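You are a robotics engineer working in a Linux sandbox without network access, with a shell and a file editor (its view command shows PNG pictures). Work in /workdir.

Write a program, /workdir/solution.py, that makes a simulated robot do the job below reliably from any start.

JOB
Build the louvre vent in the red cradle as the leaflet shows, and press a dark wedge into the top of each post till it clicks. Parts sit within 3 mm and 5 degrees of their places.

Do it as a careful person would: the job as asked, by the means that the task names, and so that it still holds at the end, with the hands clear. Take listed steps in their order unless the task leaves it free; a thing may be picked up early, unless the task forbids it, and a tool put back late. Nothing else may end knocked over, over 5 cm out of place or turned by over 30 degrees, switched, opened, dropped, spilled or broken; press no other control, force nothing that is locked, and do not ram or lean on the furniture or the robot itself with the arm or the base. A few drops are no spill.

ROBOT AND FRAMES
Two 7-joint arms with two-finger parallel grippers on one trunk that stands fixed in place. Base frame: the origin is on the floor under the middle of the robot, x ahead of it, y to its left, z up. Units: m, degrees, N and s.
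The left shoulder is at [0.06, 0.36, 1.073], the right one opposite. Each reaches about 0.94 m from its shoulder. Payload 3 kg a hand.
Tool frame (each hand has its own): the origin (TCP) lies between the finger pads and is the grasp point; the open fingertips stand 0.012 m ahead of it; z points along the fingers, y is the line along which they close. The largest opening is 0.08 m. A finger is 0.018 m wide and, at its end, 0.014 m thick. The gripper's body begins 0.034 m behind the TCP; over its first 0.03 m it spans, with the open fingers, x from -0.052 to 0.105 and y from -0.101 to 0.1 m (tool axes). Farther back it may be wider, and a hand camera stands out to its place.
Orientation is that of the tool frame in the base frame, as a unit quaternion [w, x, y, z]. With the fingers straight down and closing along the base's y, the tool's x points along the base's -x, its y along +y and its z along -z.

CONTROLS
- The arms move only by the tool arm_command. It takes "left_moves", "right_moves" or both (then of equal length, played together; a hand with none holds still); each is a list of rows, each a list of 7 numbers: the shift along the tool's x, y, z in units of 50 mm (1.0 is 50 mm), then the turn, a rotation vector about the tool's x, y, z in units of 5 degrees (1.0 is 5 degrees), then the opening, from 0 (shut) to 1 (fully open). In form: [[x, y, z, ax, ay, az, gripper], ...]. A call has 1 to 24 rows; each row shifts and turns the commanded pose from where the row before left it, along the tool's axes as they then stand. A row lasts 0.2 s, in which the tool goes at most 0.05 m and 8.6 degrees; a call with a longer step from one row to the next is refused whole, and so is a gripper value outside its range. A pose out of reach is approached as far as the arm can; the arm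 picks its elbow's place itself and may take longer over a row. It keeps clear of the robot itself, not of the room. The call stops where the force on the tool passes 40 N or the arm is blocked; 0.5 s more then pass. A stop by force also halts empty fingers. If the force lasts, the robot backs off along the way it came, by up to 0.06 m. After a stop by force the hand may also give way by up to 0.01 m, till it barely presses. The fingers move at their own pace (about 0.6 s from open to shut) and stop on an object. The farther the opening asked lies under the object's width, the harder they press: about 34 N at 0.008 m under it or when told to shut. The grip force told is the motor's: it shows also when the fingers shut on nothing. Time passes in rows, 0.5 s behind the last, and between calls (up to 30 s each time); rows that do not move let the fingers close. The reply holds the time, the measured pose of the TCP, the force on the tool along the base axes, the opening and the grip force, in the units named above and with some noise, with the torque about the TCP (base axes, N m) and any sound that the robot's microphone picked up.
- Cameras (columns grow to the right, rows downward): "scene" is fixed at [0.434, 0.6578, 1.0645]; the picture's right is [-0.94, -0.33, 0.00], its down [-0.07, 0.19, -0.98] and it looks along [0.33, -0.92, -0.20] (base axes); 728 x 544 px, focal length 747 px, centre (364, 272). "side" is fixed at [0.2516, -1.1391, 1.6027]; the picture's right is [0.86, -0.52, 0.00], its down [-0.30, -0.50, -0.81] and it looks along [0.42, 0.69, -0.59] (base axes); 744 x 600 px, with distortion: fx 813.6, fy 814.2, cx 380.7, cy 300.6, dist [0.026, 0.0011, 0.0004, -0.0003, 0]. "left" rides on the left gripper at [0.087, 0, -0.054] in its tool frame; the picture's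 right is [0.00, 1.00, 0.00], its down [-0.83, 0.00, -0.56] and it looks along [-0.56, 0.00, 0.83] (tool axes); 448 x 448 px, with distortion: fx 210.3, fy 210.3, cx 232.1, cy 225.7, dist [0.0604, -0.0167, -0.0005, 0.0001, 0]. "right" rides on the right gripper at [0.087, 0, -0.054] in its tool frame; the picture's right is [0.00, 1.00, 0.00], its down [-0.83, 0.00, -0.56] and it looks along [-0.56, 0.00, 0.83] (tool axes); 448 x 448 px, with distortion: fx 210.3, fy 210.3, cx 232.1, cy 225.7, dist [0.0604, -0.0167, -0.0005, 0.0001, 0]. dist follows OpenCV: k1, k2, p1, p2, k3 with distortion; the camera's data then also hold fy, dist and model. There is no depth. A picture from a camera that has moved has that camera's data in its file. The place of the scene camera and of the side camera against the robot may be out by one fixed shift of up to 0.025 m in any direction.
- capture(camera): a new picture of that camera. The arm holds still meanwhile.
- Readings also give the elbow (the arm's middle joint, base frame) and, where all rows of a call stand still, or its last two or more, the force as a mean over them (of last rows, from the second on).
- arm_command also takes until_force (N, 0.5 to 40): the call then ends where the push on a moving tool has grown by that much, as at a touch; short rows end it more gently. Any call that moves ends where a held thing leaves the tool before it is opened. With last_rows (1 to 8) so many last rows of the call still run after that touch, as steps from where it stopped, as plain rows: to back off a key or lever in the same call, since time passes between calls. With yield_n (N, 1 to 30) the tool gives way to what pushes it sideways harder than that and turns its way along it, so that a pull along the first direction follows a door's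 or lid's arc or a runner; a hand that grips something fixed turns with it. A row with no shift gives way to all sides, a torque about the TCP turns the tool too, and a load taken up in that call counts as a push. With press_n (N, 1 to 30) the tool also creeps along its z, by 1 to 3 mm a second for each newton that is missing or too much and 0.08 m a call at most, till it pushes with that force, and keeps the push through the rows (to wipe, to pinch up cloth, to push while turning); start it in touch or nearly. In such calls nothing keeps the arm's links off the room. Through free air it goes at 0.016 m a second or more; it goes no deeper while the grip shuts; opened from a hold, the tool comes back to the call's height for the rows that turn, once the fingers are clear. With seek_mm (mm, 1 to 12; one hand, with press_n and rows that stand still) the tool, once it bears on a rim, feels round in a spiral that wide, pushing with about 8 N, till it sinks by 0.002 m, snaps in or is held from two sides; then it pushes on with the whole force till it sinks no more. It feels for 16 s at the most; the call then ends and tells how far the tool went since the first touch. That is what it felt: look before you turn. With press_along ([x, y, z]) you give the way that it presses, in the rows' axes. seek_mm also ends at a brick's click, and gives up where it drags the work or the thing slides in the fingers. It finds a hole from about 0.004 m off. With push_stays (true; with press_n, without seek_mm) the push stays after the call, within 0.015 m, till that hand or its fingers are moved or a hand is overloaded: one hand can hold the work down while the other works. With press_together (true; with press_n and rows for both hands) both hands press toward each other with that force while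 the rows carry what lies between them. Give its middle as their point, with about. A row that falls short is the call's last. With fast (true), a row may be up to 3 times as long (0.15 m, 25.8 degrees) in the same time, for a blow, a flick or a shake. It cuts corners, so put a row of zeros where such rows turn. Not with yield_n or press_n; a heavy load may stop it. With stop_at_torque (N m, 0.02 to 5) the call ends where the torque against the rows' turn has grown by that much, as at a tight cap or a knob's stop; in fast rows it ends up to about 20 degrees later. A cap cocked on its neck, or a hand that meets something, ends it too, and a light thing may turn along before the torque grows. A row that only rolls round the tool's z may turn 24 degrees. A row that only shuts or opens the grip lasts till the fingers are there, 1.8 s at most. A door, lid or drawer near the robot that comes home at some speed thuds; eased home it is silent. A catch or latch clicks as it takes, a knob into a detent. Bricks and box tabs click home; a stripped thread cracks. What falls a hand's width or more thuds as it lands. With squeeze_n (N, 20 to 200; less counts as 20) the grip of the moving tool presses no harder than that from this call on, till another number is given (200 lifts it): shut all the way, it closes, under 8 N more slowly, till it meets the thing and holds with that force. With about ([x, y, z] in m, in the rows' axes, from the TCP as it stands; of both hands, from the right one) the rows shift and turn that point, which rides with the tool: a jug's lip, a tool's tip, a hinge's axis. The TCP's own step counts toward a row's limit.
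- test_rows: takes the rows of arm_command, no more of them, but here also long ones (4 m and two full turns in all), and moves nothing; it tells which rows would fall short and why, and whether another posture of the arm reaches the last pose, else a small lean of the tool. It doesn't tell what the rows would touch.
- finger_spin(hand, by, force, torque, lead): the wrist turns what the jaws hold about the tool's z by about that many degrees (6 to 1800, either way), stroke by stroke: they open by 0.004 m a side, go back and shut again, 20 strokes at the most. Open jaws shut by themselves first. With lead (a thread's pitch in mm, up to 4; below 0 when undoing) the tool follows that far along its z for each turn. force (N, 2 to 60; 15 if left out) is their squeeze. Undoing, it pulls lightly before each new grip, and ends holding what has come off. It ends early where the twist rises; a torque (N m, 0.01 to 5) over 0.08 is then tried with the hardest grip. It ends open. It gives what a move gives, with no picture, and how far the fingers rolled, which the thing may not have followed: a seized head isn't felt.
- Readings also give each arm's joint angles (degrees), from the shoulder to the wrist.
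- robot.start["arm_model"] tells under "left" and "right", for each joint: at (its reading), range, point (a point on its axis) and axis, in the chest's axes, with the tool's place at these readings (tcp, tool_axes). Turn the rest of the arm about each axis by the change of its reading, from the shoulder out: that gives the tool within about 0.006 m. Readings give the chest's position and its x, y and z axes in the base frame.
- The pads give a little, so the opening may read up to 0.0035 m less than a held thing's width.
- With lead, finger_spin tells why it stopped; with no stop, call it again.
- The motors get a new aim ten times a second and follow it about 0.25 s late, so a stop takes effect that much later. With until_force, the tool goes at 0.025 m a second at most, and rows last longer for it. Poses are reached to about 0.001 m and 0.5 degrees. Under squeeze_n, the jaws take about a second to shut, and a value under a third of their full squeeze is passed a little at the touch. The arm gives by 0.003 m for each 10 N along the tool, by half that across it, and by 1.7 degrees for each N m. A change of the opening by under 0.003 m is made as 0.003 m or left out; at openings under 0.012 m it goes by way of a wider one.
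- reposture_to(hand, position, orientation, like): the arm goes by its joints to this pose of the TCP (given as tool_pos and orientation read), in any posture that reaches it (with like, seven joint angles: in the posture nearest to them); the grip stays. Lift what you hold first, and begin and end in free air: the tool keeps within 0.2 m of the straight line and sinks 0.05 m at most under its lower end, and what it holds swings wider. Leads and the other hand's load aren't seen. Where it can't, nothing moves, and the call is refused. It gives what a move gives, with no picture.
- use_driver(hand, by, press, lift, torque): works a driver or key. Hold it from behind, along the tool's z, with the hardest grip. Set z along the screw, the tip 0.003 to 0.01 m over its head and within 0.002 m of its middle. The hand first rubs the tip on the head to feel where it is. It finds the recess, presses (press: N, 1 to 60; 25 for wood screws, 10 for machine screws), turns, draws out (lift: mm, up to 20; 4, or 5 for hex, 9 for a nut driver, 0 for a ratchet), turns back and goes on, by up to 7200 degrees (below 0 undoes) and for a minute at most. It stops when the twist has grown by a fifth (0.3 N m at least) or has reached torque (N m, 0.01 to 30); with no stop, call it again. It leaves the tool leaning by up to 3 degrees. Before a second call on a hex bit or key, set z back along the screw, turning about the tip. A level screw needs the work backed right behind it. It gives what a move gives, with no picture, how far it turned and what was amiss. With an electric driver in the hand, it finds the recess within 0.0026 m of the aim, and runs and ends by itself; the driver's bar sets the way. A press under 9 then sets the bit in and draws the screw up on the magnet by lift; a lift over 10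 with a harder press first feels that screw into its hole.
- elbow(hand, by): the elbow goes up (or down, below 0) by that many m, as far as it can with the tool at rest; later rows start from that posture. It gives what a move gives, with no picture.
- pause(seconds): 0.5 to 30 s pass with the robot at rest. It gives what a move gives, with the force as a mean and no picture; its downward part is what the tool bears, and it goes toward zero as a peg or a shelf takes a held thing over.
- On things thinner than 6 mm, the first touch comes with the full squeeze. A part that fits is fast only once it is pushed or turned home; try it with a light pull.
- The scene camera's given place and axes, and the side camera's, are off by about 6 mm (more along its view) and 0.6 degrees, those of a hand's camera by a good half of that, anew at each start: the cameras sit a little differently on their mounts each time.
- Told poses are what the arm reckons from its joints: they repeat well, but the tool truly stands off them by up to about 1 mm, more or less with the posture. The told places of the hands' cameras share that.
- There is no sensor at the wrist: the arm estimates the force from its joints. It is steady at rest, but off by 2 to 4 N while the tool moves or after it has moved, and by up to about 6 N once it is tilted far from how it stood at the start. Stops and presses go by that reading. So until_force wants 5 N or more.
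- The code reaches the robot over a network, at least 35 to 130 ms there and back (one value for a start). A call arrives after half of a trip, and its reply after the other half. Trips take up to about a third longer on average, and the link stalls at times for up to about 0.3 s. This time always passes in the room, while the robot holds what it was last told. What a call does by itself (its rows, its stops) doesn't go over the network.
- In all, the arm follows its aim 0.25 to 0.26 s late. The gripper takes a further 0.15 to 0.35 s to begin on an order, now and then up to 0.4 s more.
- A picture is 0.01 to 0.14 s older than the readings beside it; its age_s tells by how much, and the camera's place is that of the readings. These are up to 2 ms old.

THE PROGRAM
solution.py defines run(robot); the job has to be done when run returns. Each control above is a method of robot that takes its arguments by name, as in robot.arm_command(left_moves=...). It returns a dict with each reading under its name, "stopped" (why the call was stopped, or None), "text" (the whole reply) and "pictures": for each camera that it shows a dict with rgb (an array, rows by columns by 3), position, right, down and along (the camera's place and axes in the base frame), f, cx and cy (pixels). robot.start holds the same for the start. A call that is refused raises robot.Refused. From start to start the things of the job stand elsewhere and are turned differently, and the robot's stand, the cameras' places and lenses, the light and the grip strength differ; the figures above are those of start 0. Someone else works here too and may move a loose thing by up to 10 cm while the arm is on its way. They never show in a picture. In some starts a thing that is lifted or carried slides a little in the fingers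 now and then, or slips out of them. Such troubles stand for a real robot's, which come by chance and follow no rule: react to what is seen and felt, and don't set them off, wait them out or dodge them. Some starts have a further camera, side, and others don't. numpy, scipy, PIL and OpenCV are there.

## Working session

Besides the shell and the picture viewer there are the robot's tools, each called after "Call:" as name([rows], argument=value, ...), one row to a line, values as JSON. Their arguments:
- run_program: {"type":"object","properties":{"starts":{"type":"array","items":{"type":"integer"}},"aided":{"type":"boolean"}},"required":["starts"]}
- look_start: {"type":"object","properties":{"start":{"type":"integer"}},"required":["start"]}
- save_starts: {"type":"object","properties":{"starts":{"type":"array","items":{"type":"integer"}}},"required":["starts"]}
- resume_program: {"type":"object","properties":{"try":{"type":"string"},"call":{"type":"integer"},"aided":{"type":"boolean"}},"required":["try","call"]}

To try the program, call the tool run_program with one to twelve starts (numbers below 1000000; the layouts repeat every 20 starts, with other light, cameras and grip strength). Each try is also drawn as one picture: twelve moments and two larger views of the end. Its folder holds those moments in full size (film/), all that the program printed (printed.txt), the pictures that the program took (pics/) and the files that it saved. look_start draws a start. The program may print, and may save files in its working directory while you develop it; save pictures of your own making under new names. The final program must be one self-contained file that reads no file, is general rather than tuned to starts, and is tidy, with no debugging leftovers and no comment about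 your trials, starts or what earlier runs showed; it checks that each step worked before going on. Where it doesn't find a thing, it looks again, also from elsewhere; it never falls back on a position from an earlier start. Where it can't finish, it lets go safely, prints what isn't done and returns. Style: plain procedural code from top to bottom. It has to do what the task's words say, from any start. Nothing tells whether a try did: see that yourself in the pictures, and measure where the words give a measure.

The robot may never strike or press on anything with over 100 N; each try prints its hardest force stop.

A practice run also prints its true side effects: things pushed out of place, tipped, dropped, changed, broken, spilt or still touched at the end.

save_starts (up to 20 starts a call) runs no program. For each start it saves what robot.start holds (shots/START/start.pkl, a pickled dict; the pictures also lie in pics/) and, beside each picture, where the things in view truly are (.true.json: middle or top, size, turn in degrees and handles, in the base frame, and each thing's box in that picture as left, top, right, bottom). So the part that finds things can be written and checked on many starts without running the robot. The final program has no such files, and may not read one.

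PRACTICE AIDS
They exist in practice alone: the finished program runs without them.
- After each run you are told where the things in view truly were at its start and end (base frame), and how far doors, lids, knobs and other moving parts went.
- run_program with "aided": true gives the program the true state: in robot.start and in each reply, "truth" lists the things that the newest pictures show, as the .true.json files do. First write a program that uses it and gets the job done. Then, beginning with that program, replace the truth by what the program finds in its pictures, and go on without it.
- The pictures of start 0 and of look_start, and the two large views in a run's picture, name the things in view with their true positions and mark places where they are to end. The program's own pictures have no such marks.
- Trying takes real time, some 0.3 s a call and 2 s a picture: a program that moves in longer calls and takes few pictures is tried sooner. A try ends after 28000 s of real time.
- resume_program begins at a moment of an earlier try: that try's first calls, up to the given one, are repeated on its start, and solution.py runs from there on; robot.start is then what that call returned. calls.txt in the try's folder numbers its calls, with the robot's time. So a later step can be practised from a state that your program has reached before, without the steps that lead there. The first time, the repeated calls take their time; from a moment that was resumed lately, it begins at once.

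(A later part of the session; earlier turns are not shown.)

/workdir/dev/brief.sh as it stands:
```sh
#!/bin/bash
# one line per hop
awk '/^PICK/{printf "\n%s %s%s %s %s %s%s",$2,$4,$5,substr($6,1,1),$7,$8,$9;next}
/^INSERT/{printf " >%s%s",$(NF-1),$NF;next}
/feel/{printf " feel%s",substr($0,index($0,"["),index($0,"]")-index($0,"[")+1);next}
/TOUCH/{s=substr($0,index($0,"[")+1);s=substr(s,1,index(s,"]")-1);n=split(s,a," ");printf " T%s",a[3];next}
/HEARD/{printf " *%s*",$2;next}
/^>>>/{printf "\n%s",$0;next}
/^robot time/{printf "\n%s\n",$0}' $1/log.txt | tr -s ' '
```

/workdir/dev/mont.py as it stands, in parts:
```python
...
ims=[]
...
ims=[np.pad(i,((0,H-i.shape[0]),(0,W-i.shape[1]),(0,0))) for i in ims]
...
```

Call:
run_program(starts=[68,20,24,26,27,29,30,31,33,34,35,38])

```text
start 68: the program ran to its end; ended at 921 s after 467 calls; force stops 2, the hardest at 42 N; side effects: none; picture: runs/011_start68/film.png
truly, at the start (base frame, m): red vent cradle middle [0.758, -0.16, 0.755], turned 71.0 degrees; dark bottom rail middle [0.836, -0.406, 0.762], turned 173.0 degrees; light top rail middle [0.882, -0.54, 0.758], turned -2.0 degrees; pale slat middle [0.814, 0.257, 0.804], turned -45.0 degrees; pale slat middle [0.814, 0.213, 0.804], turned -45.0 degrees; pale slat middle [0.813, 0.169, 0.804], turned -45.0 degrees; pale slat middle [0.813, 0.125, 0.804], turned -45.0 degrees; pale slat middle [0.813, 0.081, 0.804], turned -45.0 degrees; tenoned post middle [0.631, 0.137, 0.753], turned -179.0 degrees; tenoned post middle [0.733, 0.079, 0.812], turned -90.0 degrees; dark wedge middle [0.733, 0.194, 0.773], turned -90.0 degrees; dark wedge middle [0.733, 0.144, 0.773], turned -90.0 degrees; slat rack middle [0.773, 0.169,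 0.754], turned -90.0 degrees; vent rail board middle [0.808, -0.457, 0.744], turned -87.0 degrees; orange work shirt middle [0.773, 0.53, 0.751], its own corners (two of the hem, then the upper outer ends) [[0.931, 0.575, 0.748], [0.931, 0.483, 0.75], [0.828, 0.43, 0.75], [0.828, 0.63, 0.75]], the middle of its top edge [0.956, 0.53, 0.742], 29% lying open
truly, at the end (base frame, m): red vent cradle middle [0.758, -0.16, 0.755], turned 71.0 degrees; dark bottom rail middle [0.758, -0.16, 0.773], turned -109.0 degrees; light top rail middle [0.758, -0.16, 0.876], turned 71.0 degrees; pale slat middle [0.736, -0.224, 0.825], turned -64.0 degrees; pale slat middle [0.747, -0.192, 0.825], turned -64.0 degrees; pale slat middle [0.758, -0.16, 0.825], turned -64.0 degrees; pale slat middle [0.781, -0.096, 0.825], turned -64.0 degrees; pale slat middle [0.77, -0.128, 0.825], turned -64.0 degrees; tenoned post middle [0.721, -0.267, 0.829], turned 71.0 degrees; tenoned post middle [0.796, -0.054, 0.829], turned -109.0 degrees; dark wedge middle [0.734, 0.195, 0.773], turned -90.0 degrees; dark wedge middle [0.725, -0.268, 0.895], turned 70.0 degrees
the wedge is not where it was
the wedge is not to be found
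the wedge is not to be found
the wedge is not to be found
the wedge is not to be found
the wedge is not to be found
the wedge is not to be found
Not done, because the wedge does not come to sit: wedge on top rail

start 20: the program ran to its end; ended at 746 s after 329 calls; force stops 0; side effects: none; picture: runs/011_start20/film.png
truly, at the start (base frame, m): red vent cradle middle [0.732, -0.197, 0.755], turned -159.0 degrees; dark bottom rail middle [0.705, -0.459, 0.76], turned -13.0 degrees; light top rail middle [0.824, -0.595, 0.759], turned -178.0 degrees; pale slat middle [0.78, 0.154, 0.804], turned -41.0 degrees; pale slat middle [0.783, 0.111, 0.804], turned -41.0 degrees; pale slat middle [0.786, 0.067, 0.804], turned -41.0 degrees; pale slat middle [0.789, 0.023, 0.804], turned -41.0 degrees; pale slat middle [0.792, -0.021, 0.804], turned -41.0 degrees; tenoned post middle [0.7, 0.151, 0.812], turned -86.0 degrees; tenoned post middle [0.712, -0.028, 0.812], turned -86.0 degrees; dark wedge middle [0.705, 0.086, 0.773], turned -86.0 degrees; dark wedge middle [0.708, 0.037, 0.773], turned -86.0 degrees; slat rack middle [0.746, 0.064, 0.754], turned -86.0 degrees; orange work shirt middle [0.723, 0.43, 0.751], its own corners (two of the hem, then the upper outer ends) [[0.88, 0.475, 0.748], [0.881, 0.383, 0.75], [0.778, 0.33, 0.75], [0.778, 0.53, 0.75]], the middle of its top edge [0.906, 0.43, 0.742], 29% lying open
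truly, at the end (base frame, m): red vent cradle middle [0.732, -0.197, 0.755], turned -159.0 degrees; dark bottom rail middle [0.732, -0.197, 0.773], turned 21.0 degrees; light top rail middle [0.824, -0.595, 0.759], turned -178.0 degrees; pale slat middle [0.763, -0.185, 0.825], turned -114.0 degrees; pale slat middle [0.761, 0.006, 0.789], turned -73.0 degrees; pale slat middle [0.7, -0.21, 0.825], turned -114.0 degrees; pale slat middle [0.732, -0.197, 0.825], turned -114.0 degrees; pale slat middle [0.668, -0.222, 0.825], turned 66.0 degrees; tenoned post middle [0.701, 0.152, 0.812], turned -86.0 degrees; tenoned post middle [0.713, -0.028, 0.812], turned -86.0 degrees; dark wedge middle [0.705, 0.087, 0.773], turned -86.0 degrees; dark wedge middle [0.708, 0.037, 0.773], turned -86.0 degrees; orange work shirt middle [0.723, 0.43, 0.751], its own corners (two of the hem, then the upper outer ends) [[0.88, 0.475, 0.748], [0.881, 0.383, 0.75], [0.778, 0.33, 0.75], [0.778, 0.53, 0.75]], the middle of its top edge [0.906, 0.43, 0.742], 29% lying open
truly, parts that move: brown spares carton back bottom flap turns from 90 (shut) to 0 (open) degrees: 0 at the start, 0 to 0 on the way, 0 at the end
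the slat has slipped out of the fingers
the slat has slipped out of the fingers
no arm can bring the slat to its seat
no arm can bring the slat to its seat
no arm can bring the slat to its seat
no arm can bring the slat to its seat
no arm can bring the slat to its seat
the slat is not to be found
Not done, because the slat does not come to sit: slat on bottom rail, post on bottom rail, top rail on bottom rail, wedge on top rail

start 24: the program ran to its end; ended at 955 s after 446 calls; force stops 0; side effects: none; picture: runs/011_start24/film.png
truly, at the start (base frame, m): red vent cradle middle [0.714, -0.189, 0.755], turned 179.0 degrees; dark bottom rail middle [0.778, -0.429, 0.762], turned -2.0 degrees; light top rail middle [0.72, -0.537, 0.759], turned -175.0 degrees; pale slat middle [0.756, 0.265, 0.804], turned -46.0 degrees; pale slat middle [0.756, 0.221, 0.804], turned -46.0 degrees; pale slat middle [0.755, 0.177, 0.804], turned -46.0 degrees; pale slat middle [0.754, 0.133, 0.804], turned -46.0 degrees; pale slat middle [0.754, 0.089, 0.804], turned -46.0 degrees; tenoned post middle [0.676, 0.268, 0.812], turned -91.0 degrees; tenoned post middle [0.674, 0.088, 0.812], turned -91.0 degrees; dark wedge middle [0.675, 0.203, 0.773], turned -91.0 degrees; dark wedge middle [0.675, 0.153, 0.773], turned -91.0 degrees; slat rack middle [0.715, 0.177, 0.754], turned -91.0 degrees; orange work shirt middle [0.723, 0.53, 0.751], its own corners (two of the hem, then the upper outer ends) [[0.88, 0.576, 0.748], [0.88, 0.484, 0.75], [0.778, 0.43, 0.75], [0.778, 0.631, 0.75]], the middle of its top edge [0.906, 0.53, 0.742], 29% lying open
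truly, at the end (base frame, m): red vent cradle middle [0.714, -0.189, 0.755], turned 179.0 degrees; dark bottom rail middle [0.714, -0.189, 0.773], turned -1.0 degrees; light top rail middle [0.714, -0.189, 0.876], turned 179.0 degrees; pale slat middle [0.748, -0.19, 0.825], turned 44.0 degrees; pale slat middle [0.68, -0.188, 0.825], turned 44.0 degrees; pale slat middle [0.646, -0.188, 0.825], turned 44.0 degrees; pale slat middle [0.782, -0.19, 0.825], turned -136.0 degrees; pale slat middle [0.714, -0.189, 0.825], turned -136.0 degrees; tenoned post middle [0.601, -0.187, 0.829], turned -1.0 degrees; tenoned post middle [0.827, -0.191, 0.829], turned 179.0 degrees; dark wedge middle [0.675, 0.203, 0.773], turned -91.0 degrees; dark wedge middle [0.722, 0.117, 0.772], turned -175.0 degrees; orange work shirt middle [0.723, 0.53, 0.751], its own corners (two of the hem, then the upper outer ends) [[0.88, 0.576, 0.748], [0.88, 0.484, 0.75], [0.778, 0.43, 0.75], [0.778, 0.631, 0.75]], the middle of its top edge [0.906, 0.53, 0.742], 29% lying open
the wedge has slipped out of the fingers
the wedge is not to be found
the wedge is not to be found
the wedge is not to be found
the wedge is not to be found
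the wedge is not to be found
the wedge is not where it was
Not done, because the wedge does not come to sit: wedge on top rail

start 26: the program ran to its end; ended at 478 s after 234 calls; force stops 0; side effects: none; picture: runs/011_start26/film.png
truly, at the start (base frame, m): red vent cradle middle [0.75, -0.058, 0.755], turned -173.0 degrees; dark bottom rail middle [0.721, -0.321, 0.762], turned 13.0 degrees; light top rail middle [0.769, -0.448, 0.759], turned -8.0 degrees; pale slat middle [0.781, 0.302, 0.804], turned -46.0 degrees; pale slat middle [0.78, 0.258, 0.804], turned -46.0 degrees; pale slat middle [0.78, 0.214, 0.804], turned -46.0 degrees; pale slat middle [0.779, 0.17, 0.804], turned -46.0 degrees; pale slat middle [0.778, 0.126, 0.804], turned -46.0 degrees; tenoned post middle [0.701, 0.306, 0.812], turned -91.0 degrees; tenoned post middle [0.698, 0.126, 0.812], turned -91.0 degrees; dark wedge middle [0.7, 0.241, 0.773], turned -91.0 degrees; dark wedge middle [0.699, 0.191, 0.773], turned -91.0 degrees; slat rack middle [0.74, 0.215, 0.754], turned -91.0 degrees
truly, at the end (base frame, m): red vent cradle middle [0.75, -0.058, 0.755], turned -173.0 degrees; dark bottom rail middle [0.75, -0.058, 0.773], turned 7.0 degrees; light top rail middle [0.75, -0.058, 0.876], turned 7.0 degrees; pale slat middle [0.784, -0.054, 0.825], turned 52.0 degrees; pale slat middle [0.716, -0.063, 0.825], turned 52.0 degrees; pale slat middle [0.683, -0.067, 0.825], turned -128.0 degrees; pale slat middle [0.75, -0.058, 0.825], turned 52.0 degrees; pale slat middle [0.818, -0.05, 0.825], turned -128.0 degrees; tenoned post middle [0.638, -0.073, 0.829], turned 7.0 degrees; tenoned post middle [0.862, -0.044, 0.829], turned -173.0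 degrees; dark wedge middle [0.638, -0.073, 0.892], turned 7.0 degrees; dark wedge middle [0.862, -0.044, 0.892], turned -173.0 degrees; orange work shirt middle [0.723, 0.58, 0.751], its own corners (two of the hem, then the upper outer ends) [[0.881, 0.625, 0.748], [0.881, 0.533, 0.75], [0.778, 0.48, 0.75], [0.778, 0.68, 0.75]], the middle of its top edge [0.906, 0.58, 0.742], 29% lying open
truly, parts that move: brown spares carton back bottom flap turns from 90 (shut) to 0 (open) degrees: 0 at the start, 0 to 0 on the way, 0 at the end
the post has slipped out of the fingers
The vent is built.

start 27: the program ran to its end; ended at 413 s after 197 calls; force stops 0; side effects: none; picture: runs/011_start27/film.png
truly, at the start (base frame, m): red vent cradle middle [0.744, -0.164, 0.755], turned -166.0 degrees; dark bottom rail middle [0.811, -0.448, 0.762], turned 11.0 degrees; light top rail middle [0.827, -0.531, 0.759], turned 11.0 degrees; pale slat middle [0.75, 0.245, 0.804], turned -43.0 degrees; pale slat middle [0.752, 0.201, 0.804], turned -43.0 degrees; pale slat middle [0.753, 0.157, 0.804], turned -43.0 degrees; pale slat middle [0.755, 0.113, 0.804], turned -43.0 degrees; pale slat middle [0.757, 0.069, 0.804], turned -43.0 degrees; tenoned post middle [0.67, 0.244, 0.812], turned -88.0 degrees; tenoned post middle [0.677, 0.064, 0.812], turned -88.0 degrees; dark wedge middle [0.673, 0.179, 0.773], turned -88.0 degrees; dark wedge middle [0.674, 0.129, 0.773], turned -88.0 degrees; slat rack middle [0.714, 0.156, 0.754], turned -88.0 degrees; orange work shirt middle [0.723, 0.53, 0.751], its own corners (two of the hem, then the upper outer ends) [[0.881, 0.575, 0.748], [0.881, 0.483, 0.75], [0.778, 0.43, 0.75], [0.778, 0.63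, 0.75]], the middle of its top edge [0.906, 0.53, 0.742], 29% lying open
truly, at the end (base frame, m): red vent cradle middle [0.744, -0.165, 0.755], turned -166.0 degrees; dark bottom rail middle [0.744, -0.164, 0.773], turned 14.0 degrees; light top rail middle [0.744, -0.165, 0.876], turned 14.0 degrees; pale slat middle [0.777, -0.156, 0.825], turned 59.0 degrees; pale slat middle [0.744, -0.164, 0.825], turned 59.0 degrees; pale slat middle [0.678, -0.181, 0.825], turned 59.0 degrees; pale slat middle [0.81, -0.148, 0.825], turned -121.0 degrees; pale slat middle [0.711, -0.173, 0.825], turned -121.0 degrees; tenoned post middle [0.634, -0.192, 0.829], turned 14.0 degrees; tenoned post middle [0.853, -0.137, 0.829], turned 14.0 degrees; dark wedge middle [0.634, -0.192, 0.892], turned 15.0 degrees; dark wedge middle [0.853, -0.137, 0.892], turned -166.0 degrees; orange work shirt middle [0.723, 0.53, 0.751], its own corners (two of the hem, then the upper outer ends) [[0.881, 0.575, 0.748], [0.881, 0.483, 0.75], [0.778, 0.43, 0.75], [0.778, 0.63, 0.75]], the middle of its top edge [0.906, 0.53, 0.742], 29% lying open
The vent is built.

start 29: the program ran to its end; ended at 427 s after 203 calls; force stops 0; side effects: none; picture: runs/011_start29/film.png
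truly, at the start (base frame, m): red vent cradle middle [0.717, -0.081, 0.755], turned -85.0 degrees; dark bottom rail middle [0.76, -0.319, 0.76], turned 16.0 degrees; light top rail middle [0.726, -0.465, 0.759], turned -20.0 degrees; pale slat middle [0.774, 0.31, 0.804], turned -47.0 degrees; pale slat middle [0.773, 0.266, 0.804], turned -47.0 degrees; pale slat middle [0.771, 0.222, 0.804], turned -47.0 degrees; pale slat middle [0.769, 0.178, 0.804], turned -47.0 degrees; pale slat middle [0.767, 0.134, 0.804], turned -47.0 degrees; tenoned post middle [0.695, 0.316, 0.812], turned -92.0 degrees; tenoned post middle [0.687, 0.136, 0.812], turned -92.0 degrees; dark wedge middle [0.692, 0.251, 0.773], turned -92.0 degrees; dark wedge middle [0.69, 0.201, 0.773], turned -92.0 degrees; slat rack middle [0.731, 0.224, 0.754], turned -92.0 degrees; vent rail board middle [0.724, -0.413, 0.744], turned -87.0 degrees
truly, at the end (base frame, m): red vent cradle middle [0.717, -0.081, 0.755], turned -85.0 degrees; dark bottom rail middle [0.717, -0.082, 0.773], turned 95.0 degrees; light top rail middle [0.717, -0.082, 0.876], turned 95.0 degrees; pale slat middle [0.723, -0.149, 0.825], turned -40.0 degrees; pale slat middle [0.711, -0.014, 0.825], turned -40.0 degrees; pale slat middle [0.714, -0.048, 0.825], turned -40.0 degrees; pale slat middle [0.717, -0.082, 0.825], turned 140.0 degrees; pale slat middle [0.72, -0.115, 0.825], turned -40.0 degrees; tenoned post middle [0.707, 0.031, 0.829], turned -85.0 degrees; tenoned post middle [0.727, -0.194, 0.829], turned -85.0 degrees; dark wedge middle [0.707, 0.031, 0.892], turned -85.0 degrees; dark wedge middle [0.727, -0.194, 0.892], turned 95.0 degrees; vent rail board middle [0.724, -0.413, 0.744], turned -87.0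 degrees; orange work shirt middle [0.723, 0.58, 0.751], its own corners (two of the hem, then the upper outer ends) [[0.881, 0.625, 0.748], [0.881, 0.533, 0.75], [0.778, 0.48, 0.75], [0.778, 0.68, 0.75]], the middle of its top edge [0.906, 0.58, 0.742], 29% lying open
The vent is built.

start 30: the program ran to its end; ended at 911 s after 428 calls; force stops 0; side effects: none; picture: runs/011_start30/film.png
truly, at the start (base frame, m): red vent cradle middle [0.746, -0.191, 0.755], turned 47.0 degrees; dark bottom rail middle [0.747, -0.416, 0.762], turned 173.0 degrees; light top rail middle [0.854, -0.533, 0.759], turned 170.0 degrees; pale slat middle [0.753, 0.265, 0.804], turned -43.0 degrees; pale slat middle [0.754, 0.221, 0.804], turned -43.0 degrees; pale slat middle [0.755, 0.177, 0.804], turned -43.0 degrees; pale slat middle [0.757, 0.133, 0.804], turned -43.0 degrees; pale slat middle [0.758, 0.089, 0.804], turned -43.0 degrees; tenoned post middle [0.655, 0.4, 0.765], turned 82.0 degrees; tenoned post middle [0.678, 0.084, 0.812], turned -88.0 degrees; dark wedge middle [0.675, 0.199, 0.773], turned -88.0 degrees; dark wedge middle [0.676, 0.149, 0.773], turned -88.0 degrees; slat rack middle [0.715, 0.175, 0.754], turned -88.0 degrees
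truly, at the end (base frame, m): red vent cradle middle [0.746, -0.191, 0.755], turned 47.0 degrees; dark bottom rail middle [0.746, -0.192, 0.773], turned -133.0 degrees; light top rail middle [0.746, -0.192, 0.876], turned -133.0 degrees; pale slat middle [0.723, -0.216, 0.825], turned 92.0 degrees; pale slat middle [0.769, -0.167, 0.825], turned -88.0 degrees; pale slat middle [0.792, -0.142, 0.825], turned 92.0 degrees; pale slat middle [0.746, -0.192, 0.825], turned 92.0 degrees; pale slat middle [0.7, -0.241, 0.825], turned 92.0 degrees; tenoned post middle [0.669, -0.274, 0.829], turned -133.0 degrees; tenoned post middle [0.823, -0.109, 0.829], turned -133.0 degrees; dark wedge middle [0.626, 0.016, 0.743], turned 0.0 degrees; dark wedge middle [0.669, -0.274, 0.892], turned -133.0 degrees; orange work shirt middle [0.723, 0.53, 0.751], its own corners (two of the hem, then the upper outer ends) [[0.881, 0.575, 0.749], [0.88, 0.483, 0.75], [0.778, 0.43, 0.75], [0.778, 0.63, 0.75]], the middle of its top edge [0.906, 0.53, 0.742], 28% lying open
truly, parts that move: brown spares carton front bottom flap turns from 90 (shut) to 0 (open) degrees: 0 at the start, 0 to 0 on the way, 0 at the end
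the wedge does not go into its seat
the wedge does not go into its seat
the wedge does not go into its seat
the wedge does not go into its seat
the wedge does not go into its seat
the wedge does not go into its seat
the wedge does not go into its seat
Not done, because the wedge does not come to sit: wedge on top rail

start 31: the program ran to its end; ended at 911 s after 436 calls; force stops 0; side effects: none; picture: runs/011_start31/film.png
truly, at the start (base frame, m): red vent cradle middle [0.763, 0.008, 0.755], turned -30.0 degrees; dark bottom rail middle [0.792, -0.269, 0.762], turned 14.0 degrees; light top rail middle [0.776, -0.393, 0.759], turned 11.0 degrees; pale slat middle [0.76, 0.363, 0.804], turned -45.0 degrees; pale slat middle [0.76, 0.319, 0.804], turned -45.0 degrees; pale slat middle [0.76, 0.275, 0.804], turned -45.0 degrees; pale slat middle [0.76, 0.231, 0.804], turned -45.0 degrees; pale slat middle [0.76, 0.187, 0.804], turned -45.0 degrees; tenoned post middle [0.68, 0.365, 0.812], turned -90.0 degrees; tenoned post middle [0.68, 0.185, 0.812], turned -90.0 degrees; dark wedge middle [0.68, 0.3, 0.773], turned -90.0 degrees; dark wedge middle [0.68, 0.25, 0.773], turned -90.0 degrees; vent rail board middle [0.768, -0.351, 0.744], turned -79.0 degrees; slat rack middle [0.72, 0.275, 0.754], turned -90.0 degrees; louvre vent leaflet middle [1.053, -0.083, 0.873], turned -91.0 degrees
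truly, at the end (base frame, m): red vent cradle middle [0.763, 0.008, 0.755], turned -30.0 degrees; dark bottom rail middle [0.763, 0.008, 0.773], turned -30.0 degrees; light top rail middle [0.763, 0.008, 0.876], turned -30.0 degrees; pale slat middle [0.822, -0.026, 0.825], turned 15.0 degrees; pale slat middle [0.793, -0.009, 0.825], turned 15.0 degrees; pale slat middle [0.704, 0.042, 0.825], turned -165.0 degrees; pale slat middle [0.734, 0.025, 0.825], turned -165.0 degrees; pale slat middle [0.763, 0.008, 0.825], turned 15.0 degrees; tenoned post middle [0.665, 0.064, 0.829], turned 150.0 degrees; tenoned post middle [0.861, -0.049, 0.829], turned -30.0 degrees; dark wedge middle [0.864, -0.047, 0.892], turned -33.0 degrees; dark wedge middle [0.679, 0.249, 0.773], turned -90.0 degrees; slat rack middle [0.719, 0.274, 0.754], turned -90.0 degrees
truly, parts that move: brown spares carton back bottom flap turns from 90 (shut) to 0 (open) degrees: 0 at the start, 0 to 0 on the way, 0 at the end
no arm can bring the wedge to its seat
the wedge is not where it was
no arm can bring the wedge to its seat
the wedge is not where it was
no arm can bring the wedge to its seat
the wedge is not to be found
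no arm can bring the wedge to its seat
Not done, because the wedge does not come to sit: wedge on top rail

start 33: the program ran to its end; ended at 381 s after 201 calls; force stops 0; side effects: none; picture: runs/011_start33/film.png
truly, at the start (base frame, m): red vent cradle middle [0.732, -0.148, 0.755], turned 22.0 degrees; dark bottom rail middle [0.832, -0.417, 0.762], turned 179.0 degrees; light top rail middle [0.765, -0.536, 0.757], turned -14.0 degrees; pale slat middle [0.769, 0.26, 0.804], turned -42.0 degrees; pale slat middle [0.771, 0.216, 0.804], turned -42.0 degrees; pale slat middle [0.773, 0.172, 0.804], turned -42.0 degrees; pale slat middle [0.776, 0.128, 0.804], turned -42.0 degrees; pale slat middle [0.778, 0.084, 0.804], turned -42.0 degrees; tenoned post middle [0.577, 0.241, 0.753], turned 36.0 degrees; tenoned post middle [0.698, 0.078, 0.812], turned -87.0 degrees; dark wedge middle [0.692, 0.193, 0.773], turned -87.0 degrees; dark wedge middle [0.695, 0.143, 0.773], turned -87.0 degrees; slat rack middle [0.734, 0.17, 0.754], turned -87.0 degrees; orange work shirt middle [0.723, 0.53, 0.751], its own corners (two of the hem, then the upper outer ends) [[0.881, 0.575, 0.748], [0.881, 0.483, 0.75], [0.778, 0.43, 0.75], [0.778, 0.63, 0.75]], the middle of its top edge [0.906, 0.53, 0.742], 29% lying open
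truly, at the end (base frame, m): red vent cradle middle [0.732, -0.148, 0.755], turned 22.0 degrees; dark bottom rail middle [0.732, -0.148, 0.773], turned -158.0 degrees; light top rail middle [0.731, -0.148, 0.876], turned 22.0 degrees; pale slat middle [0.795, -0.123, 0.825], turned -113.0 degrees; pale slat middle [0.732, -0.148, 0.825], turned 67.0 degrees; pale slat middle [0.7, -0.161, 0.825], turned 67.0 degrees; pale slat middle [0.668, -0.173, 0.825], turned 67.0 degrees; pale slat middle [0.763, -0.136, 0.825], turned -113.0 degrees; tenoned post middle [0.626, -0.19, 0.829], turned -158.0 degrees; tenoned post middle [0.836, -0.106, 0.829], turned -158.0 degrees; dark wedge middle [0.626, -0.19, 0.892], turned 22.0 degrees; dark wedge middle [0.836, -0.106, 0.892], turned -159.0 degrees; orange work shirt middle [0.723, 0.53, 0.751], its own corners (two of the hem, then the upper outer ends) [[0.881, 0.575, 0.748], [0.881, 0.483, 0.75], [0.778, 0.43, 0.75], [0.778, 0.63, 0.75]], the middle of its top edge [0.906, 0.53, 0.742], 29% lying open; vent rail board middle [0.759, -0.442, 0.744], turned -98.0 degrees
The vent is built.

start 34: the program ran to its end; ended at 433 s after 203 calls; force stops 0; side effects: none; picture: runs/011_start34/film.png
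truly, at the start (base frame, m): red vent cradle middle [0.776, -0.124, 0.755], turned 167.0 degrees; dark bottom rail middle [0.781, -0.373, 0.762], turned -14.0 degrees; light top rail middle [0.76, -0.455, 0.759], turned -14.0 degrees; pale slat middle [0.769, 0.295, 0.804], turned -48.0 degrees; pale slat middle [0.766, 0.251, 0.804], turned -48.0 degrees; pale slat middle [0.764, 0.208, 0.804], turned -48.0 degrees; pale slat middle [0.762, 0.164, 0.804], turned -48.0 degrees; pale slat middle [0.759, 0.12, 0.804], turned -48.0 degrees; tenoned post middle [0.689, 0.302, 0.812], turned -93.0 degrees; tenoned post middle [0.679, 0.122, 0.812], turned -93.0 degrees; dark wedge middle [0.685, 0.237, 0.773], turned -93.0 degrees; dark wedge middle [0.683, 0.187, 0.773], turned -93.0 degrees
truly, at the end (base frame, m): red vent cradle middle [0.776, -0.124, 0.755], turned 167.0 degrees; dark bottom rail middle [0.776, -0.124, 0.773], turned -13.0 degrees; light top rail middle [0.776, -0.124, 0.876], turned -13.0 degrees; pale slat middle [0.743, -0.116, 0.825], turned 32.0 degrees; pale slat middle [0.776, -0.124, 0.825], turned 32.0 degrees; pale slat middle [0.709, -0.109, 0.825], turned 32.0 degrees; pale slat middle [0.809, -0.132, 0.825], turned -148.0 degrees; pale slat middle [0.842, -0.14, 0.825], turned -148.0 degrees; tenoned post middle [0.666, -0.098, 0.829], turned -13.0 degrees; tenoned post middle [0.886, -0.15, 0.829], turned 167.0 degrees; dark wedge middle [0.666, -0.098, 0.892], turned -13.0 degrees; dark wedge middle [0.886, -0.15, 0.892], turned 167.0 degrees; orange work shirt middle [0.723, 0.58, 0.751], its own corners (two of the hem, then the upper outer ends) [[0.881, 0.625, 0.748], [0.881, 0.533, 0.75], [0.778, 0.48, 0.75], [0.778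, 0.68, 0.75]], the middle of its top edge [0.906, 0.58, 0.742], 29% lying open; vent rail board middle [0.77, -0.414, 0.744], turned -104.0 degrees
truly, parts that move: brown spares carton back bottom flap turns from 90 (shut) to 0 (open) degrees: 0 at the start, 0 to 0 on the way, 0 at the end
The vent is built.

start 35: the program ran to its end; ended at 672 s after 307 calls; force stops 0; side effects: none; picture: runs/011_start35/film.png
truly, at the start (base frame, m): red vent cradle middle [0.751, -0.11, 0.755], turned -65.0 degrees; dark bottom rail middle [0.825, -0.338, 0.762], turned -173.0 degrees; light top rail middle [0.891, -0.488, 0.759], turned -168.0 degrees; pale slat middle [0.806, 0.312, 0.804], turned -42.0 degrees; pale slat middle [0.808, 0.268, 0.804], turned -42.0 degrees; pale slat middle [0.81, 0.224, 0.804], turned -42.0 degrees; pale slat middle [0.812, 0.18, 0.804], turned -42.0 degrees; pale slat middle [0.815, 0.136, 0.804], turned -42.0 degrees; tenoned post middle [0.701, 0.439, 0.771], turned -1.0 degrees; tenoned post middle [0.735, 0.13, 0.812], turned -87.0 degrees; dark wedge middle [0.729, 0.245, 0.773], turned -87.0 degrees; dark wedge middle [0.732, 0.195, 0.773], turned -87.0 degrees; slat rack middle [0.77, 0.222, 0.754], turned -87.0 degrees; vent rail board middle [0.802, -0.411, 0.744], turned -90.0 degrees
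truly, at the end (base frame, m): red vent cradle middle [0.751, -0.11, 0.755], turned -65.0 degrees; dark bottom rail middle [0.751, -0.11, 0.773], turned 115.0 degrees; light top rail middle [0.891, -0.488, 0.759], turned -168.0 degrees; pale slat middle [0.779, -0.172, 0.825], turned 160.0 degrees; pale slat middle [0.765, -0.141, 0.825], turned 160.0 degrees; pale slat middle [0.751, -0.111, 0.825], turned -20.0 degrees; pale slat middle [0.812, 0.18, 0.804], turned -42.0 degrees; pale slat middle [0.814, 0.136, 0.804], turned -42.0 degrees; tenoned post middle [0.701, 0.439, 0.771], turned -1.0 degrees; tenoned post middle [0.735, 0.13, 0.812], turned -87.0 degrees; dark wedge middle [0.729, 0.245, 0.773], turned -87.0 degrees; dark wedge middle [0.731, 0.195, 0.773], turned -87.0 degrees
truly, parts that move: brown spares carton back bottom flap turns from 90 (shut) to 0 (open) degrees: 0 at the start, 0 to 0 on the way, 0 at the end
the slat has slipped out of the fingers
the left hand was stopped: stopped in row 3 (left hand): the held thing left the tool; the commanded pose is now the measured one
the slat has slipped out of the fingers
the rack is not to be found
the rack is not to be found
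the rack is not to be found
the rack is not to be found
the rack is not to be found
Not done, because the slat does not come to sit: slat on bottom rail, post on bottom rail, top rail on bottom rail, wedge on top rail

start 38: the program ran to its end; ended at 392 s after 187 calls; force stops 0; side effects: none; picture: runs/011_start38/film.png
truly, at the start (base frame, m): red vent cradle middle [0.837, -0.168, 0.755], turned -49.0 degrees; dark bottom rail middle [0.8, -0.462, 0.762], turned -9.0 degrees; light top rail middle [0.84, -0.585, 0.759], turned 151.0 degrees; pale slat middle [0.81, 0.213, 0.804], turned -45.0 degrees; pale slat middle [0.81, 0.169, 0.804], turned -45.0 degrees; pale slat middle [0.81, 0.125, 0.804], turned -45.0 degrees; pale slat middle [0.81, 0.081, 0.804], turned -45.0 degrees; pale slat middle [0.81, 0.037, 0.804], turned -45.0 degrees; tenoned post middle [0.734, 0.349, 0.764], turned -89.0 degrees; tenoned post middle [0.73, 0.035, 0.812], turned -90.0 degrees; dark wedge middle [0.73, 0.15, 0.773], turned -90.0 degrees; dark wedge middle [0.73, 0.1, 0.773], turned -90.0 degrees; slat rack middle [0.77, 0.125, 0.754], turned -90.0 degrees; orange work shirt middle [0.773, 0.48, 0.75], its own corners (two of the hem, then the upper outer ends) [[0.931, 0.525, 0.749], [0.931, 0.433, 0.75], [0.828, 0.38, 0.75], [0.828, 0.58, 0.75]], the middle of its top edge [0.956, 0.48, 0.742], 29% lying open
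truly, at the end (base frame, m): red vent cradle middle [0.837, -0.168, 0.755], turned -49.0 degrees; dark bottom rail middle [0.837, -0.169, 0.773], turned -49.0 degrees; light top rail middle [0.84, -0.585, 0.759], turned 151.0 degrees; pale slat middle [0.815, -0.143, 0.825], turned -4.0 degrees; pale slat middle [0.792, -0.117, 0.825], turned -4.0 degrees; pale slat middle [0.639, 0.012, 0.743], turned 0.0 degrees; pale slat middle [0.837, -0.168, 0.825], turned -4.0 degrees; pale slat middle [0.881, -0.22, 0.825], turned -4.0 degrees; tenoned post middle [0.734, 0.349, 0.764], turned -89.0 degrees; tenoned post middle [0.73, 0.036, 0.812], turned -90.0 degrees; dark wedge middle [0.73, 0.151, 0.773], turned -90.0 degrees; dark wedge middle [0.73, 0.101, 0.773], turned -90.0 degrees
truly, parts that move: brown spares carton left bottom flap turns from 90 (shut) to 0 (open) degrees: 0 at the start, 0 to 0 on the way, 0 at the end
the slat is not where it was
no arm can bring the slat to its seat
no arm can bring the slat to its seat
no arm can bring the slat to its seat
no arm can bring the slat to its seat
no arm can bring the slat to its seat
no arm can bring the slat to its seat
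Not done, because the slat does not come to sit: slat on bottom rail, post on bottom rail, top rail on bottom rail, wedge on top rail
```

```bash
cd /workdir && for s in 68 31 30; do echo "== $s"; dev/brief.sh runs/011_start$s | grep -A12 -m1 "wedge" | cut -c1-330; done
```

```text
== 68
183 wedge2 r w7 lean-20 >rail',1) >rail',1) T9.2 feel[ 4.2 -2.1 -4. ] T16.6 T23.5 T19.6 T23.4
>>> the wedge is not where it was
>>> the wedge is not to be found
>>> the wedge is not to be found
>>> the wedge is not to be found
>>> the wedge is not to be found
>>> the wedge is not to be found
>>> the wedge is not to be found
>>> Not done, because the wedge does not come to sit: wedge on top rail
robot time 921 real 1436 cpu 266 calls 467
== 31
156 wedge1 l w20 lean36 >rail',0) >rail',0) T9.8 feel[ 0.3 -0.5 -0.1] >rail',0) T11.6 feel[-2. -1.7 0.6] T12.9 feel[-2.1 -0.7 0. ]
>>> no arm can bring the wedge to its seat >('rack',0) T14.9 feel[ 1.8 -1.6 -10.4]
212 wedge1 l w20 lean36 >rail',0) >rail',0) T24.3 T23.4 T19.2 T24.1
>>> the wedge is not where it was
>>> no arm can bring the wedge to its seat
296 wedge1 l w20 lean-90
>>> the wedge is not where it was
>>> no arm can bring the wedge to its seat
>>> the wedge is not to be found
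>>> no arm can bring the wedge to its seat
>>> Not done, because the wedge does not come to sit: wedge on top rail
robot time 911 real 1508 cpu 240 calls 436
== 30
234 wedge2 r w20 lean-12 >rail',0) T5.3 *snap* T22.8
251 wedge1 r w7 lean-20 >rail',1) T14. feel[ 0. -1.1 -2.3] T12.7 feel[-0.6 -1.5 -1.2] T13.7 feel[-1.3 0.2 -0.2]
>>> the wedge does not go into its seat >('rack',1) T16.2 feel[-1.3 -1.7 -2.2] T13.4 feel[-1.7 -3.9 -7. ] T16.2 feel[-3. 4.2 -6.2]
>>> the wedge does not go into its seat >rail',1) T13.8 feel[-1.4 -1.9 -0.4] T14.3 feel[ 0.9 -1.2 -0.5] T14.3 feel[-1.9 -0.8 -0.1]
>>> the wedge does not go into its seat >('rack',1) T15.2 feel[-4.7 -1.8 -6.7] T15.9 feel[-1.1 -9.4 -4.8] T15.8 feel[-1.3 -4.2 -5. ]
>>> the wedge does not go into its seat >('bench',0) T7.2 T7.2 T7.4
>>> the wedge does not go into its seat >('bench',1) T11.3 T11.5 T11.2
>>> the wedge does not go into its seat >('bench',2) T10.9 T10.9 T11.6
>>> the wedge does not go into its seat
>>> Not done, because the wedge does not come to sit: wedge on top rail T18.3
robot time 911 real 1773 cpu 147 calls 428
```

```bash
cd /workdir && grep -A48 -m1 "INSERT.*wedge" runs/011_start68/log.txt | cut -c1-170
```

```text
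INSERT 191 t=355 wedge 2 ('top rail', 1)
    follow 192 right err [-2.5 -0.2  0.8] [-0.   0.  -0.6] F [-1.6 -1.1  0.7] o 0.0058 
    travel 192 right [ 0.722 -0.266  0.94 ] q [-15.0, 43.5, 29.0, 76.8, -9.6, 81.7, -147.2] est [   0.653   81.713 -157.201]
   look 193 right t=361 faint 30
     fit wedge 2     0.69 (e0.71 c0.73 L251) d [1.2 0.  2.4] mm [0.1 7.5 0.7] deg
     fit cradle      0.86 (e0.87 c0.58 L4309) d [-0.3 -1.   0.2] mm [-0.1  0.2 -0.1] deg
     discover cradle right 0.87 [0.7578 -0.1584 0.7401|0.1 0.4 -109.5]
     fit top rail    0.87 (e0.88 c0.76 L1225) d [ 0.2 -0.1  0.2] mm [-0. -0. -0.] deg
INSERT 193 t=361 wedge 2 ('top rail', 1)
    travel 194 right [ 0.72  -0.266  0.942] q [-13.2, 50.0, 29.0, 65.4, -8.2, 93.0, -149.0] est [   0.679   93.153 -158.473]
   look 195 right t=367 faint 32
     fit wedge 2     0.59 (e0.72 c0.45 L231) d [-0.  -0.8  0.2] mm [ 0.1  0.  -0.2] deg
     fit cradle      0.74 (e0.90 c0.42 L3860) d [ 0.2 -0.2 -0. ] mm [-0.1  0.1  0.1] deg
     discover cradle right 0.75 [0.7576 -0.1584 0.7397|0.0 0.2 -109.4]
     fit top rail    0.91 (e0.92 c0.74 L1207) d [ 0.2 -0.   0.2] mm [-0. -0. -0.] deg
   look 196 right t=367 faint 32
     fit wedge 2     0.72 (e0.75 c0.82 L234) d [ 0.1  0.2 -0.6] mm [-0.   3.9  0.4] deg
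     fit cradle      0.72 (e0.89 c0.41 L3873) d [0.  0.1 0.3] mm [-0.   0.1 -0. ] deg
     fit top rail    0.87 (e0.88 c0.70 L1207) d [0.2 0.  0.2] mm [-0.  0.  0.] deg
    follow 197 right err [-0.1  0.1  9.2] [-0.2  0.2  0.1] F [-1.5  0.   0.8] o 0.0058 TOUCH
    feel [ 4.2 -2.1 -4. ] F [0.7 1.5 7.9] 
   look 199 right t=393 faint 31
     fit wedge 2     0.56 (e0.77 c0.38 L162) d [-0.5 -0.2 -1. ] mm [ 0.   0.1 -0. ] deg
    follow 200 right err [ 4.2 -1.6 16.6] [-0.2 -0.6 -0.1] F [-0.6  1.2  0.5] o 0.0058 TOUCH
    follow 201 right err [ 1.8 -0.5 23.5] [ 0.  0. -0.] F [-1.   0.8  3.7] o 0.0058 TOUCH
    follow 202 right err [ 0.5  0.  24.1] [ 0.2 -0.  -0.1] F [-2.8 -1.   5.4] o 0.0058 stopped in row 12 (right hand): the force on the tool passed its limit at 41 N (the
    fingers right 0.0286 -> 0.0284 0.1 [-1.4  0.2 -0.7]
   look 205 right t=404 faint 32
     fit cradle      0.66 (e0.85 c0.38 L4074) d [0.2 0.  0.5] mm [-0.1  0.1 -0.1] deg
     fit wedge 2     0.40 (e0.63 c0.29 L125) d [ 0.  -0.1 -8.2] mm [ 1.  -0.4 -0.1] deg
    travel 206 right [ 0.721 -0.266  0.93 ] q [-2.2, 29.9, 11.6, 98.1, -6.1, 53.3, -58.6] est [  0.585  53.056 -63.097]
    follow 207 right err [ 1.1  0.2 19.6] [-0.2  0.   0.2] F [-0.8  0.5  3.2] o 0.0 TOUCH
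    follow 208 right err [ 1.7  1.9 23.4] [-0.1 -1.2  0.1] F [-0.3 -0.3  5.2] o 0.0 TOUCH
    follow 209 right err [ 5.9 -0.6 24.6] [-0.2 -1.4 -0. ] F [0.3 0.5 7.1] o 0.0097 stopped in row 12 (right hand): the force on the tool passed its limit at 42 N (the re
    follow 210 right err [-0.9  0.2 -2.1] [ 0.1  0.2 -0.1] F [-2.  -1.5  0. ] o 0.0 
    fingers right 0.06 -> 0.0598 0.0 [-2.4 -1.3 -0.6]
   look 212 right t=419 faint 25
     fit cradle      0.82 (e0.82 c0.77 L2281) d [-0.1  1.6 -0.1] mm [0.1 0.  0. ] deg
     fit wedge 2     0.00 (e0.00 c0.00 L134) d [ 0.  -0.   0.1] mm [ 0.   0.1 -0. ] deg
>>> the wedge is not where it was
FIND 214 wedge 2
    travel 215 right [ 0.681 -0.266  0.987] q [6.6, 18.5, 2.2, 106.5, -0.9, 54.9, 9.2] est [ 0.554 55.016  8.611]
   look 216 right t=424 faint 26
     fit cradle      0.79 (e0.80 c0.74 L3449) d [ 1.2  0.6 -0.5] mm [ 0.1 -0.1  0.1] deg
     discover wedge 2 right 0.46 [0.8944 -0.2710 0.7485|-125.7 0.3 125.4]
     fit wedge 2     0.33 (e0.37 c0.67 L99) d [0.  0.  0.1] mm [-0.  0. -0.] deg
     locate wedge 2 0.48 top rail
    travel 217 right [ 0.682 -0.267  1.006] q [6.4, 17.2, 2.2, 105.6, -0.8, 57.1, 8.7] est [ 0.557 57.137  8.114]
   look 218 right t=426 faint 26
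```

```bash
cd /workdir && cat dev/mont.py; cat > dev/crop.py <<'E'
# crop.py out cols cx cy half scale files...   (coordinates in the 2x overlay)
import sys,cv2,numpy as np
out,cols,cx,cy,h,sc=sys.argv[1],int(sys.argv[2]),int(sys.argv[3]),int(sys.argv[4]),int(sys.argv[5]),float(sys.argv[6]);ims=[]
for f in sys.argv[7:]:
    im=cv2.imread(f);im=cv2.resize(im[max(0,cy-h):cy+h,max(0,cx-h):cx+h],None,fx=sc,fy=sc,interpolation=cv2.INTER_CUBIC);cv2.putText(im,f.split('/')[-1],(4,16),0,.55,(255,255,255),2);ims.append(im)
while len(ims)%cols: ims.append(np.zeros_like(ims[0]))
cv2.imwrite(out,np.vstack([np.hstack(ims[i:i+cols]) for i in range(0,len(ims),cols)]))
E
R=runs/011_start68; ls $R/v18* $R/v19* $R/v20*; python3 dev/crop.py /tmp/m.png 3 464 640 130 1.9 $R/v187.jpg $R/v193.jpg $R/v195.jpg $R/v196.jpg $R/v199.jpg $R/v205.jpg; grep -B16 -m1 "INSERT.*wedge" $R/log.txt | cut -c1-150
```

```text
import sys,cv2,numpy as np,glob
# usage: mont.py out cols scale files...
out,cols,sc=sys.argv[1],int(sys.argv[2]),float(sys.argv[3])
ims=[]
for f in sys.argv[4:]:
    im=cv2.imread(f); im=cv2.resize(im,None,fx=sc,fy=sc,interpolation=cv2.INTER_CUBIC if sc>1 else cv2.INTER_AREA)
    cv2.putText(im,f.split('/')[-1][:-4],(4,14),0,0.5,(0,255,255),1); ims.append(im)
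H=max(i.shape[0] for i in ims);W=max(i.shape[1] for i in ims)
ims=[np.pad(i,((0,H-i.shape[0]),(0,W-i.shape[1]),(0,0))) for i in ims]
while len(ims)%cols: ims.append(np.zeros_like(ims[0]))
cv2.imwrite(out,np.vstack([np.hstack(ims[i:i+cols]) for i in range(0,len(ims),cols)]))
runs/011_start68/v180.jpg
runs/011_start68/v183.jpg
runs/011_start68/v185.jpg
runs/011_start68/v187.jpg
runs/011_start68/v193.jpg
runs/011_start68/v195.jpg
runs/011_start68/v196.jpg
runs/011_start68/v199.jpg
runs/011_start68/v205.jpg
     fit top rail    0.89 (e0.90 c0.97 L1244) d [ 0.1 -0.5 -0.3] mm [ 0.1 -0.   0.1] deg
    fingers right 0.066 -> 0.0659 0.1 [1.  0.7 1. ]
   look 183 right t=342 faint 24
     fit cradle      0.91 (e0.91 c0.92 L1749) d [-0.9 -0.4  0.9] mm [-0.3  0.2 -0. ] deg
     fit top rail    0.92 (e0.93 c0.97 L1329) d [-0.1 -0.   0. ] mm [0. 0. 0.] deg
PICK 183 t=342 wedge 2 right w7 lean -20 x0 open 0.029 [0.7345 0.1461 0.7567|0.2 0.1 -90.3]
    travel 184 right [0.734 0.146 0.922] q [41.9, 60.1, -5.8, 51.6, -9.8, 53.1, 45.0] est [ 0.703 53.669 46.846]
   look 185 right t=346 faint 25
     fit rack        0.88 (e0.88 c0.98 L1975) d [1.4 0.2 0.3] mm [ 0. -0. -0.] deg
     discover rack right 0.88 [0.7749 0.1694 0.7397|0.2 0.0 -90.2]
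     fit wedge 2     0.60 (e0.65 c0.88 L113) d [-0.1 -0.  -0. ] mm [-0.  -0.1  0. ] deg
   look 187 right t=350 faint 26
     fit rack        0.86 (e0.86 c0.94 L2243) d [ 0.3 -0.1  0.3] mm [0. 0. 0.] deg
     fit wedge 2     0.71 (e0.77 c0.57 L171) d [-0.  -0.   0.1] mm [-0.1 -0.  -0.1] deg
    follow 189 right err [-0.5 -0.   0.4] [-0.1  0.4 -0. ] F [-0.1 -0.6  0.9] o 0.0288 
    fingers right 0 -> 0.0058 34.1 [ 0.8 -0.3  1.4]
INSERT 191 t=355 wedge 2 ('top rail', 1)
```

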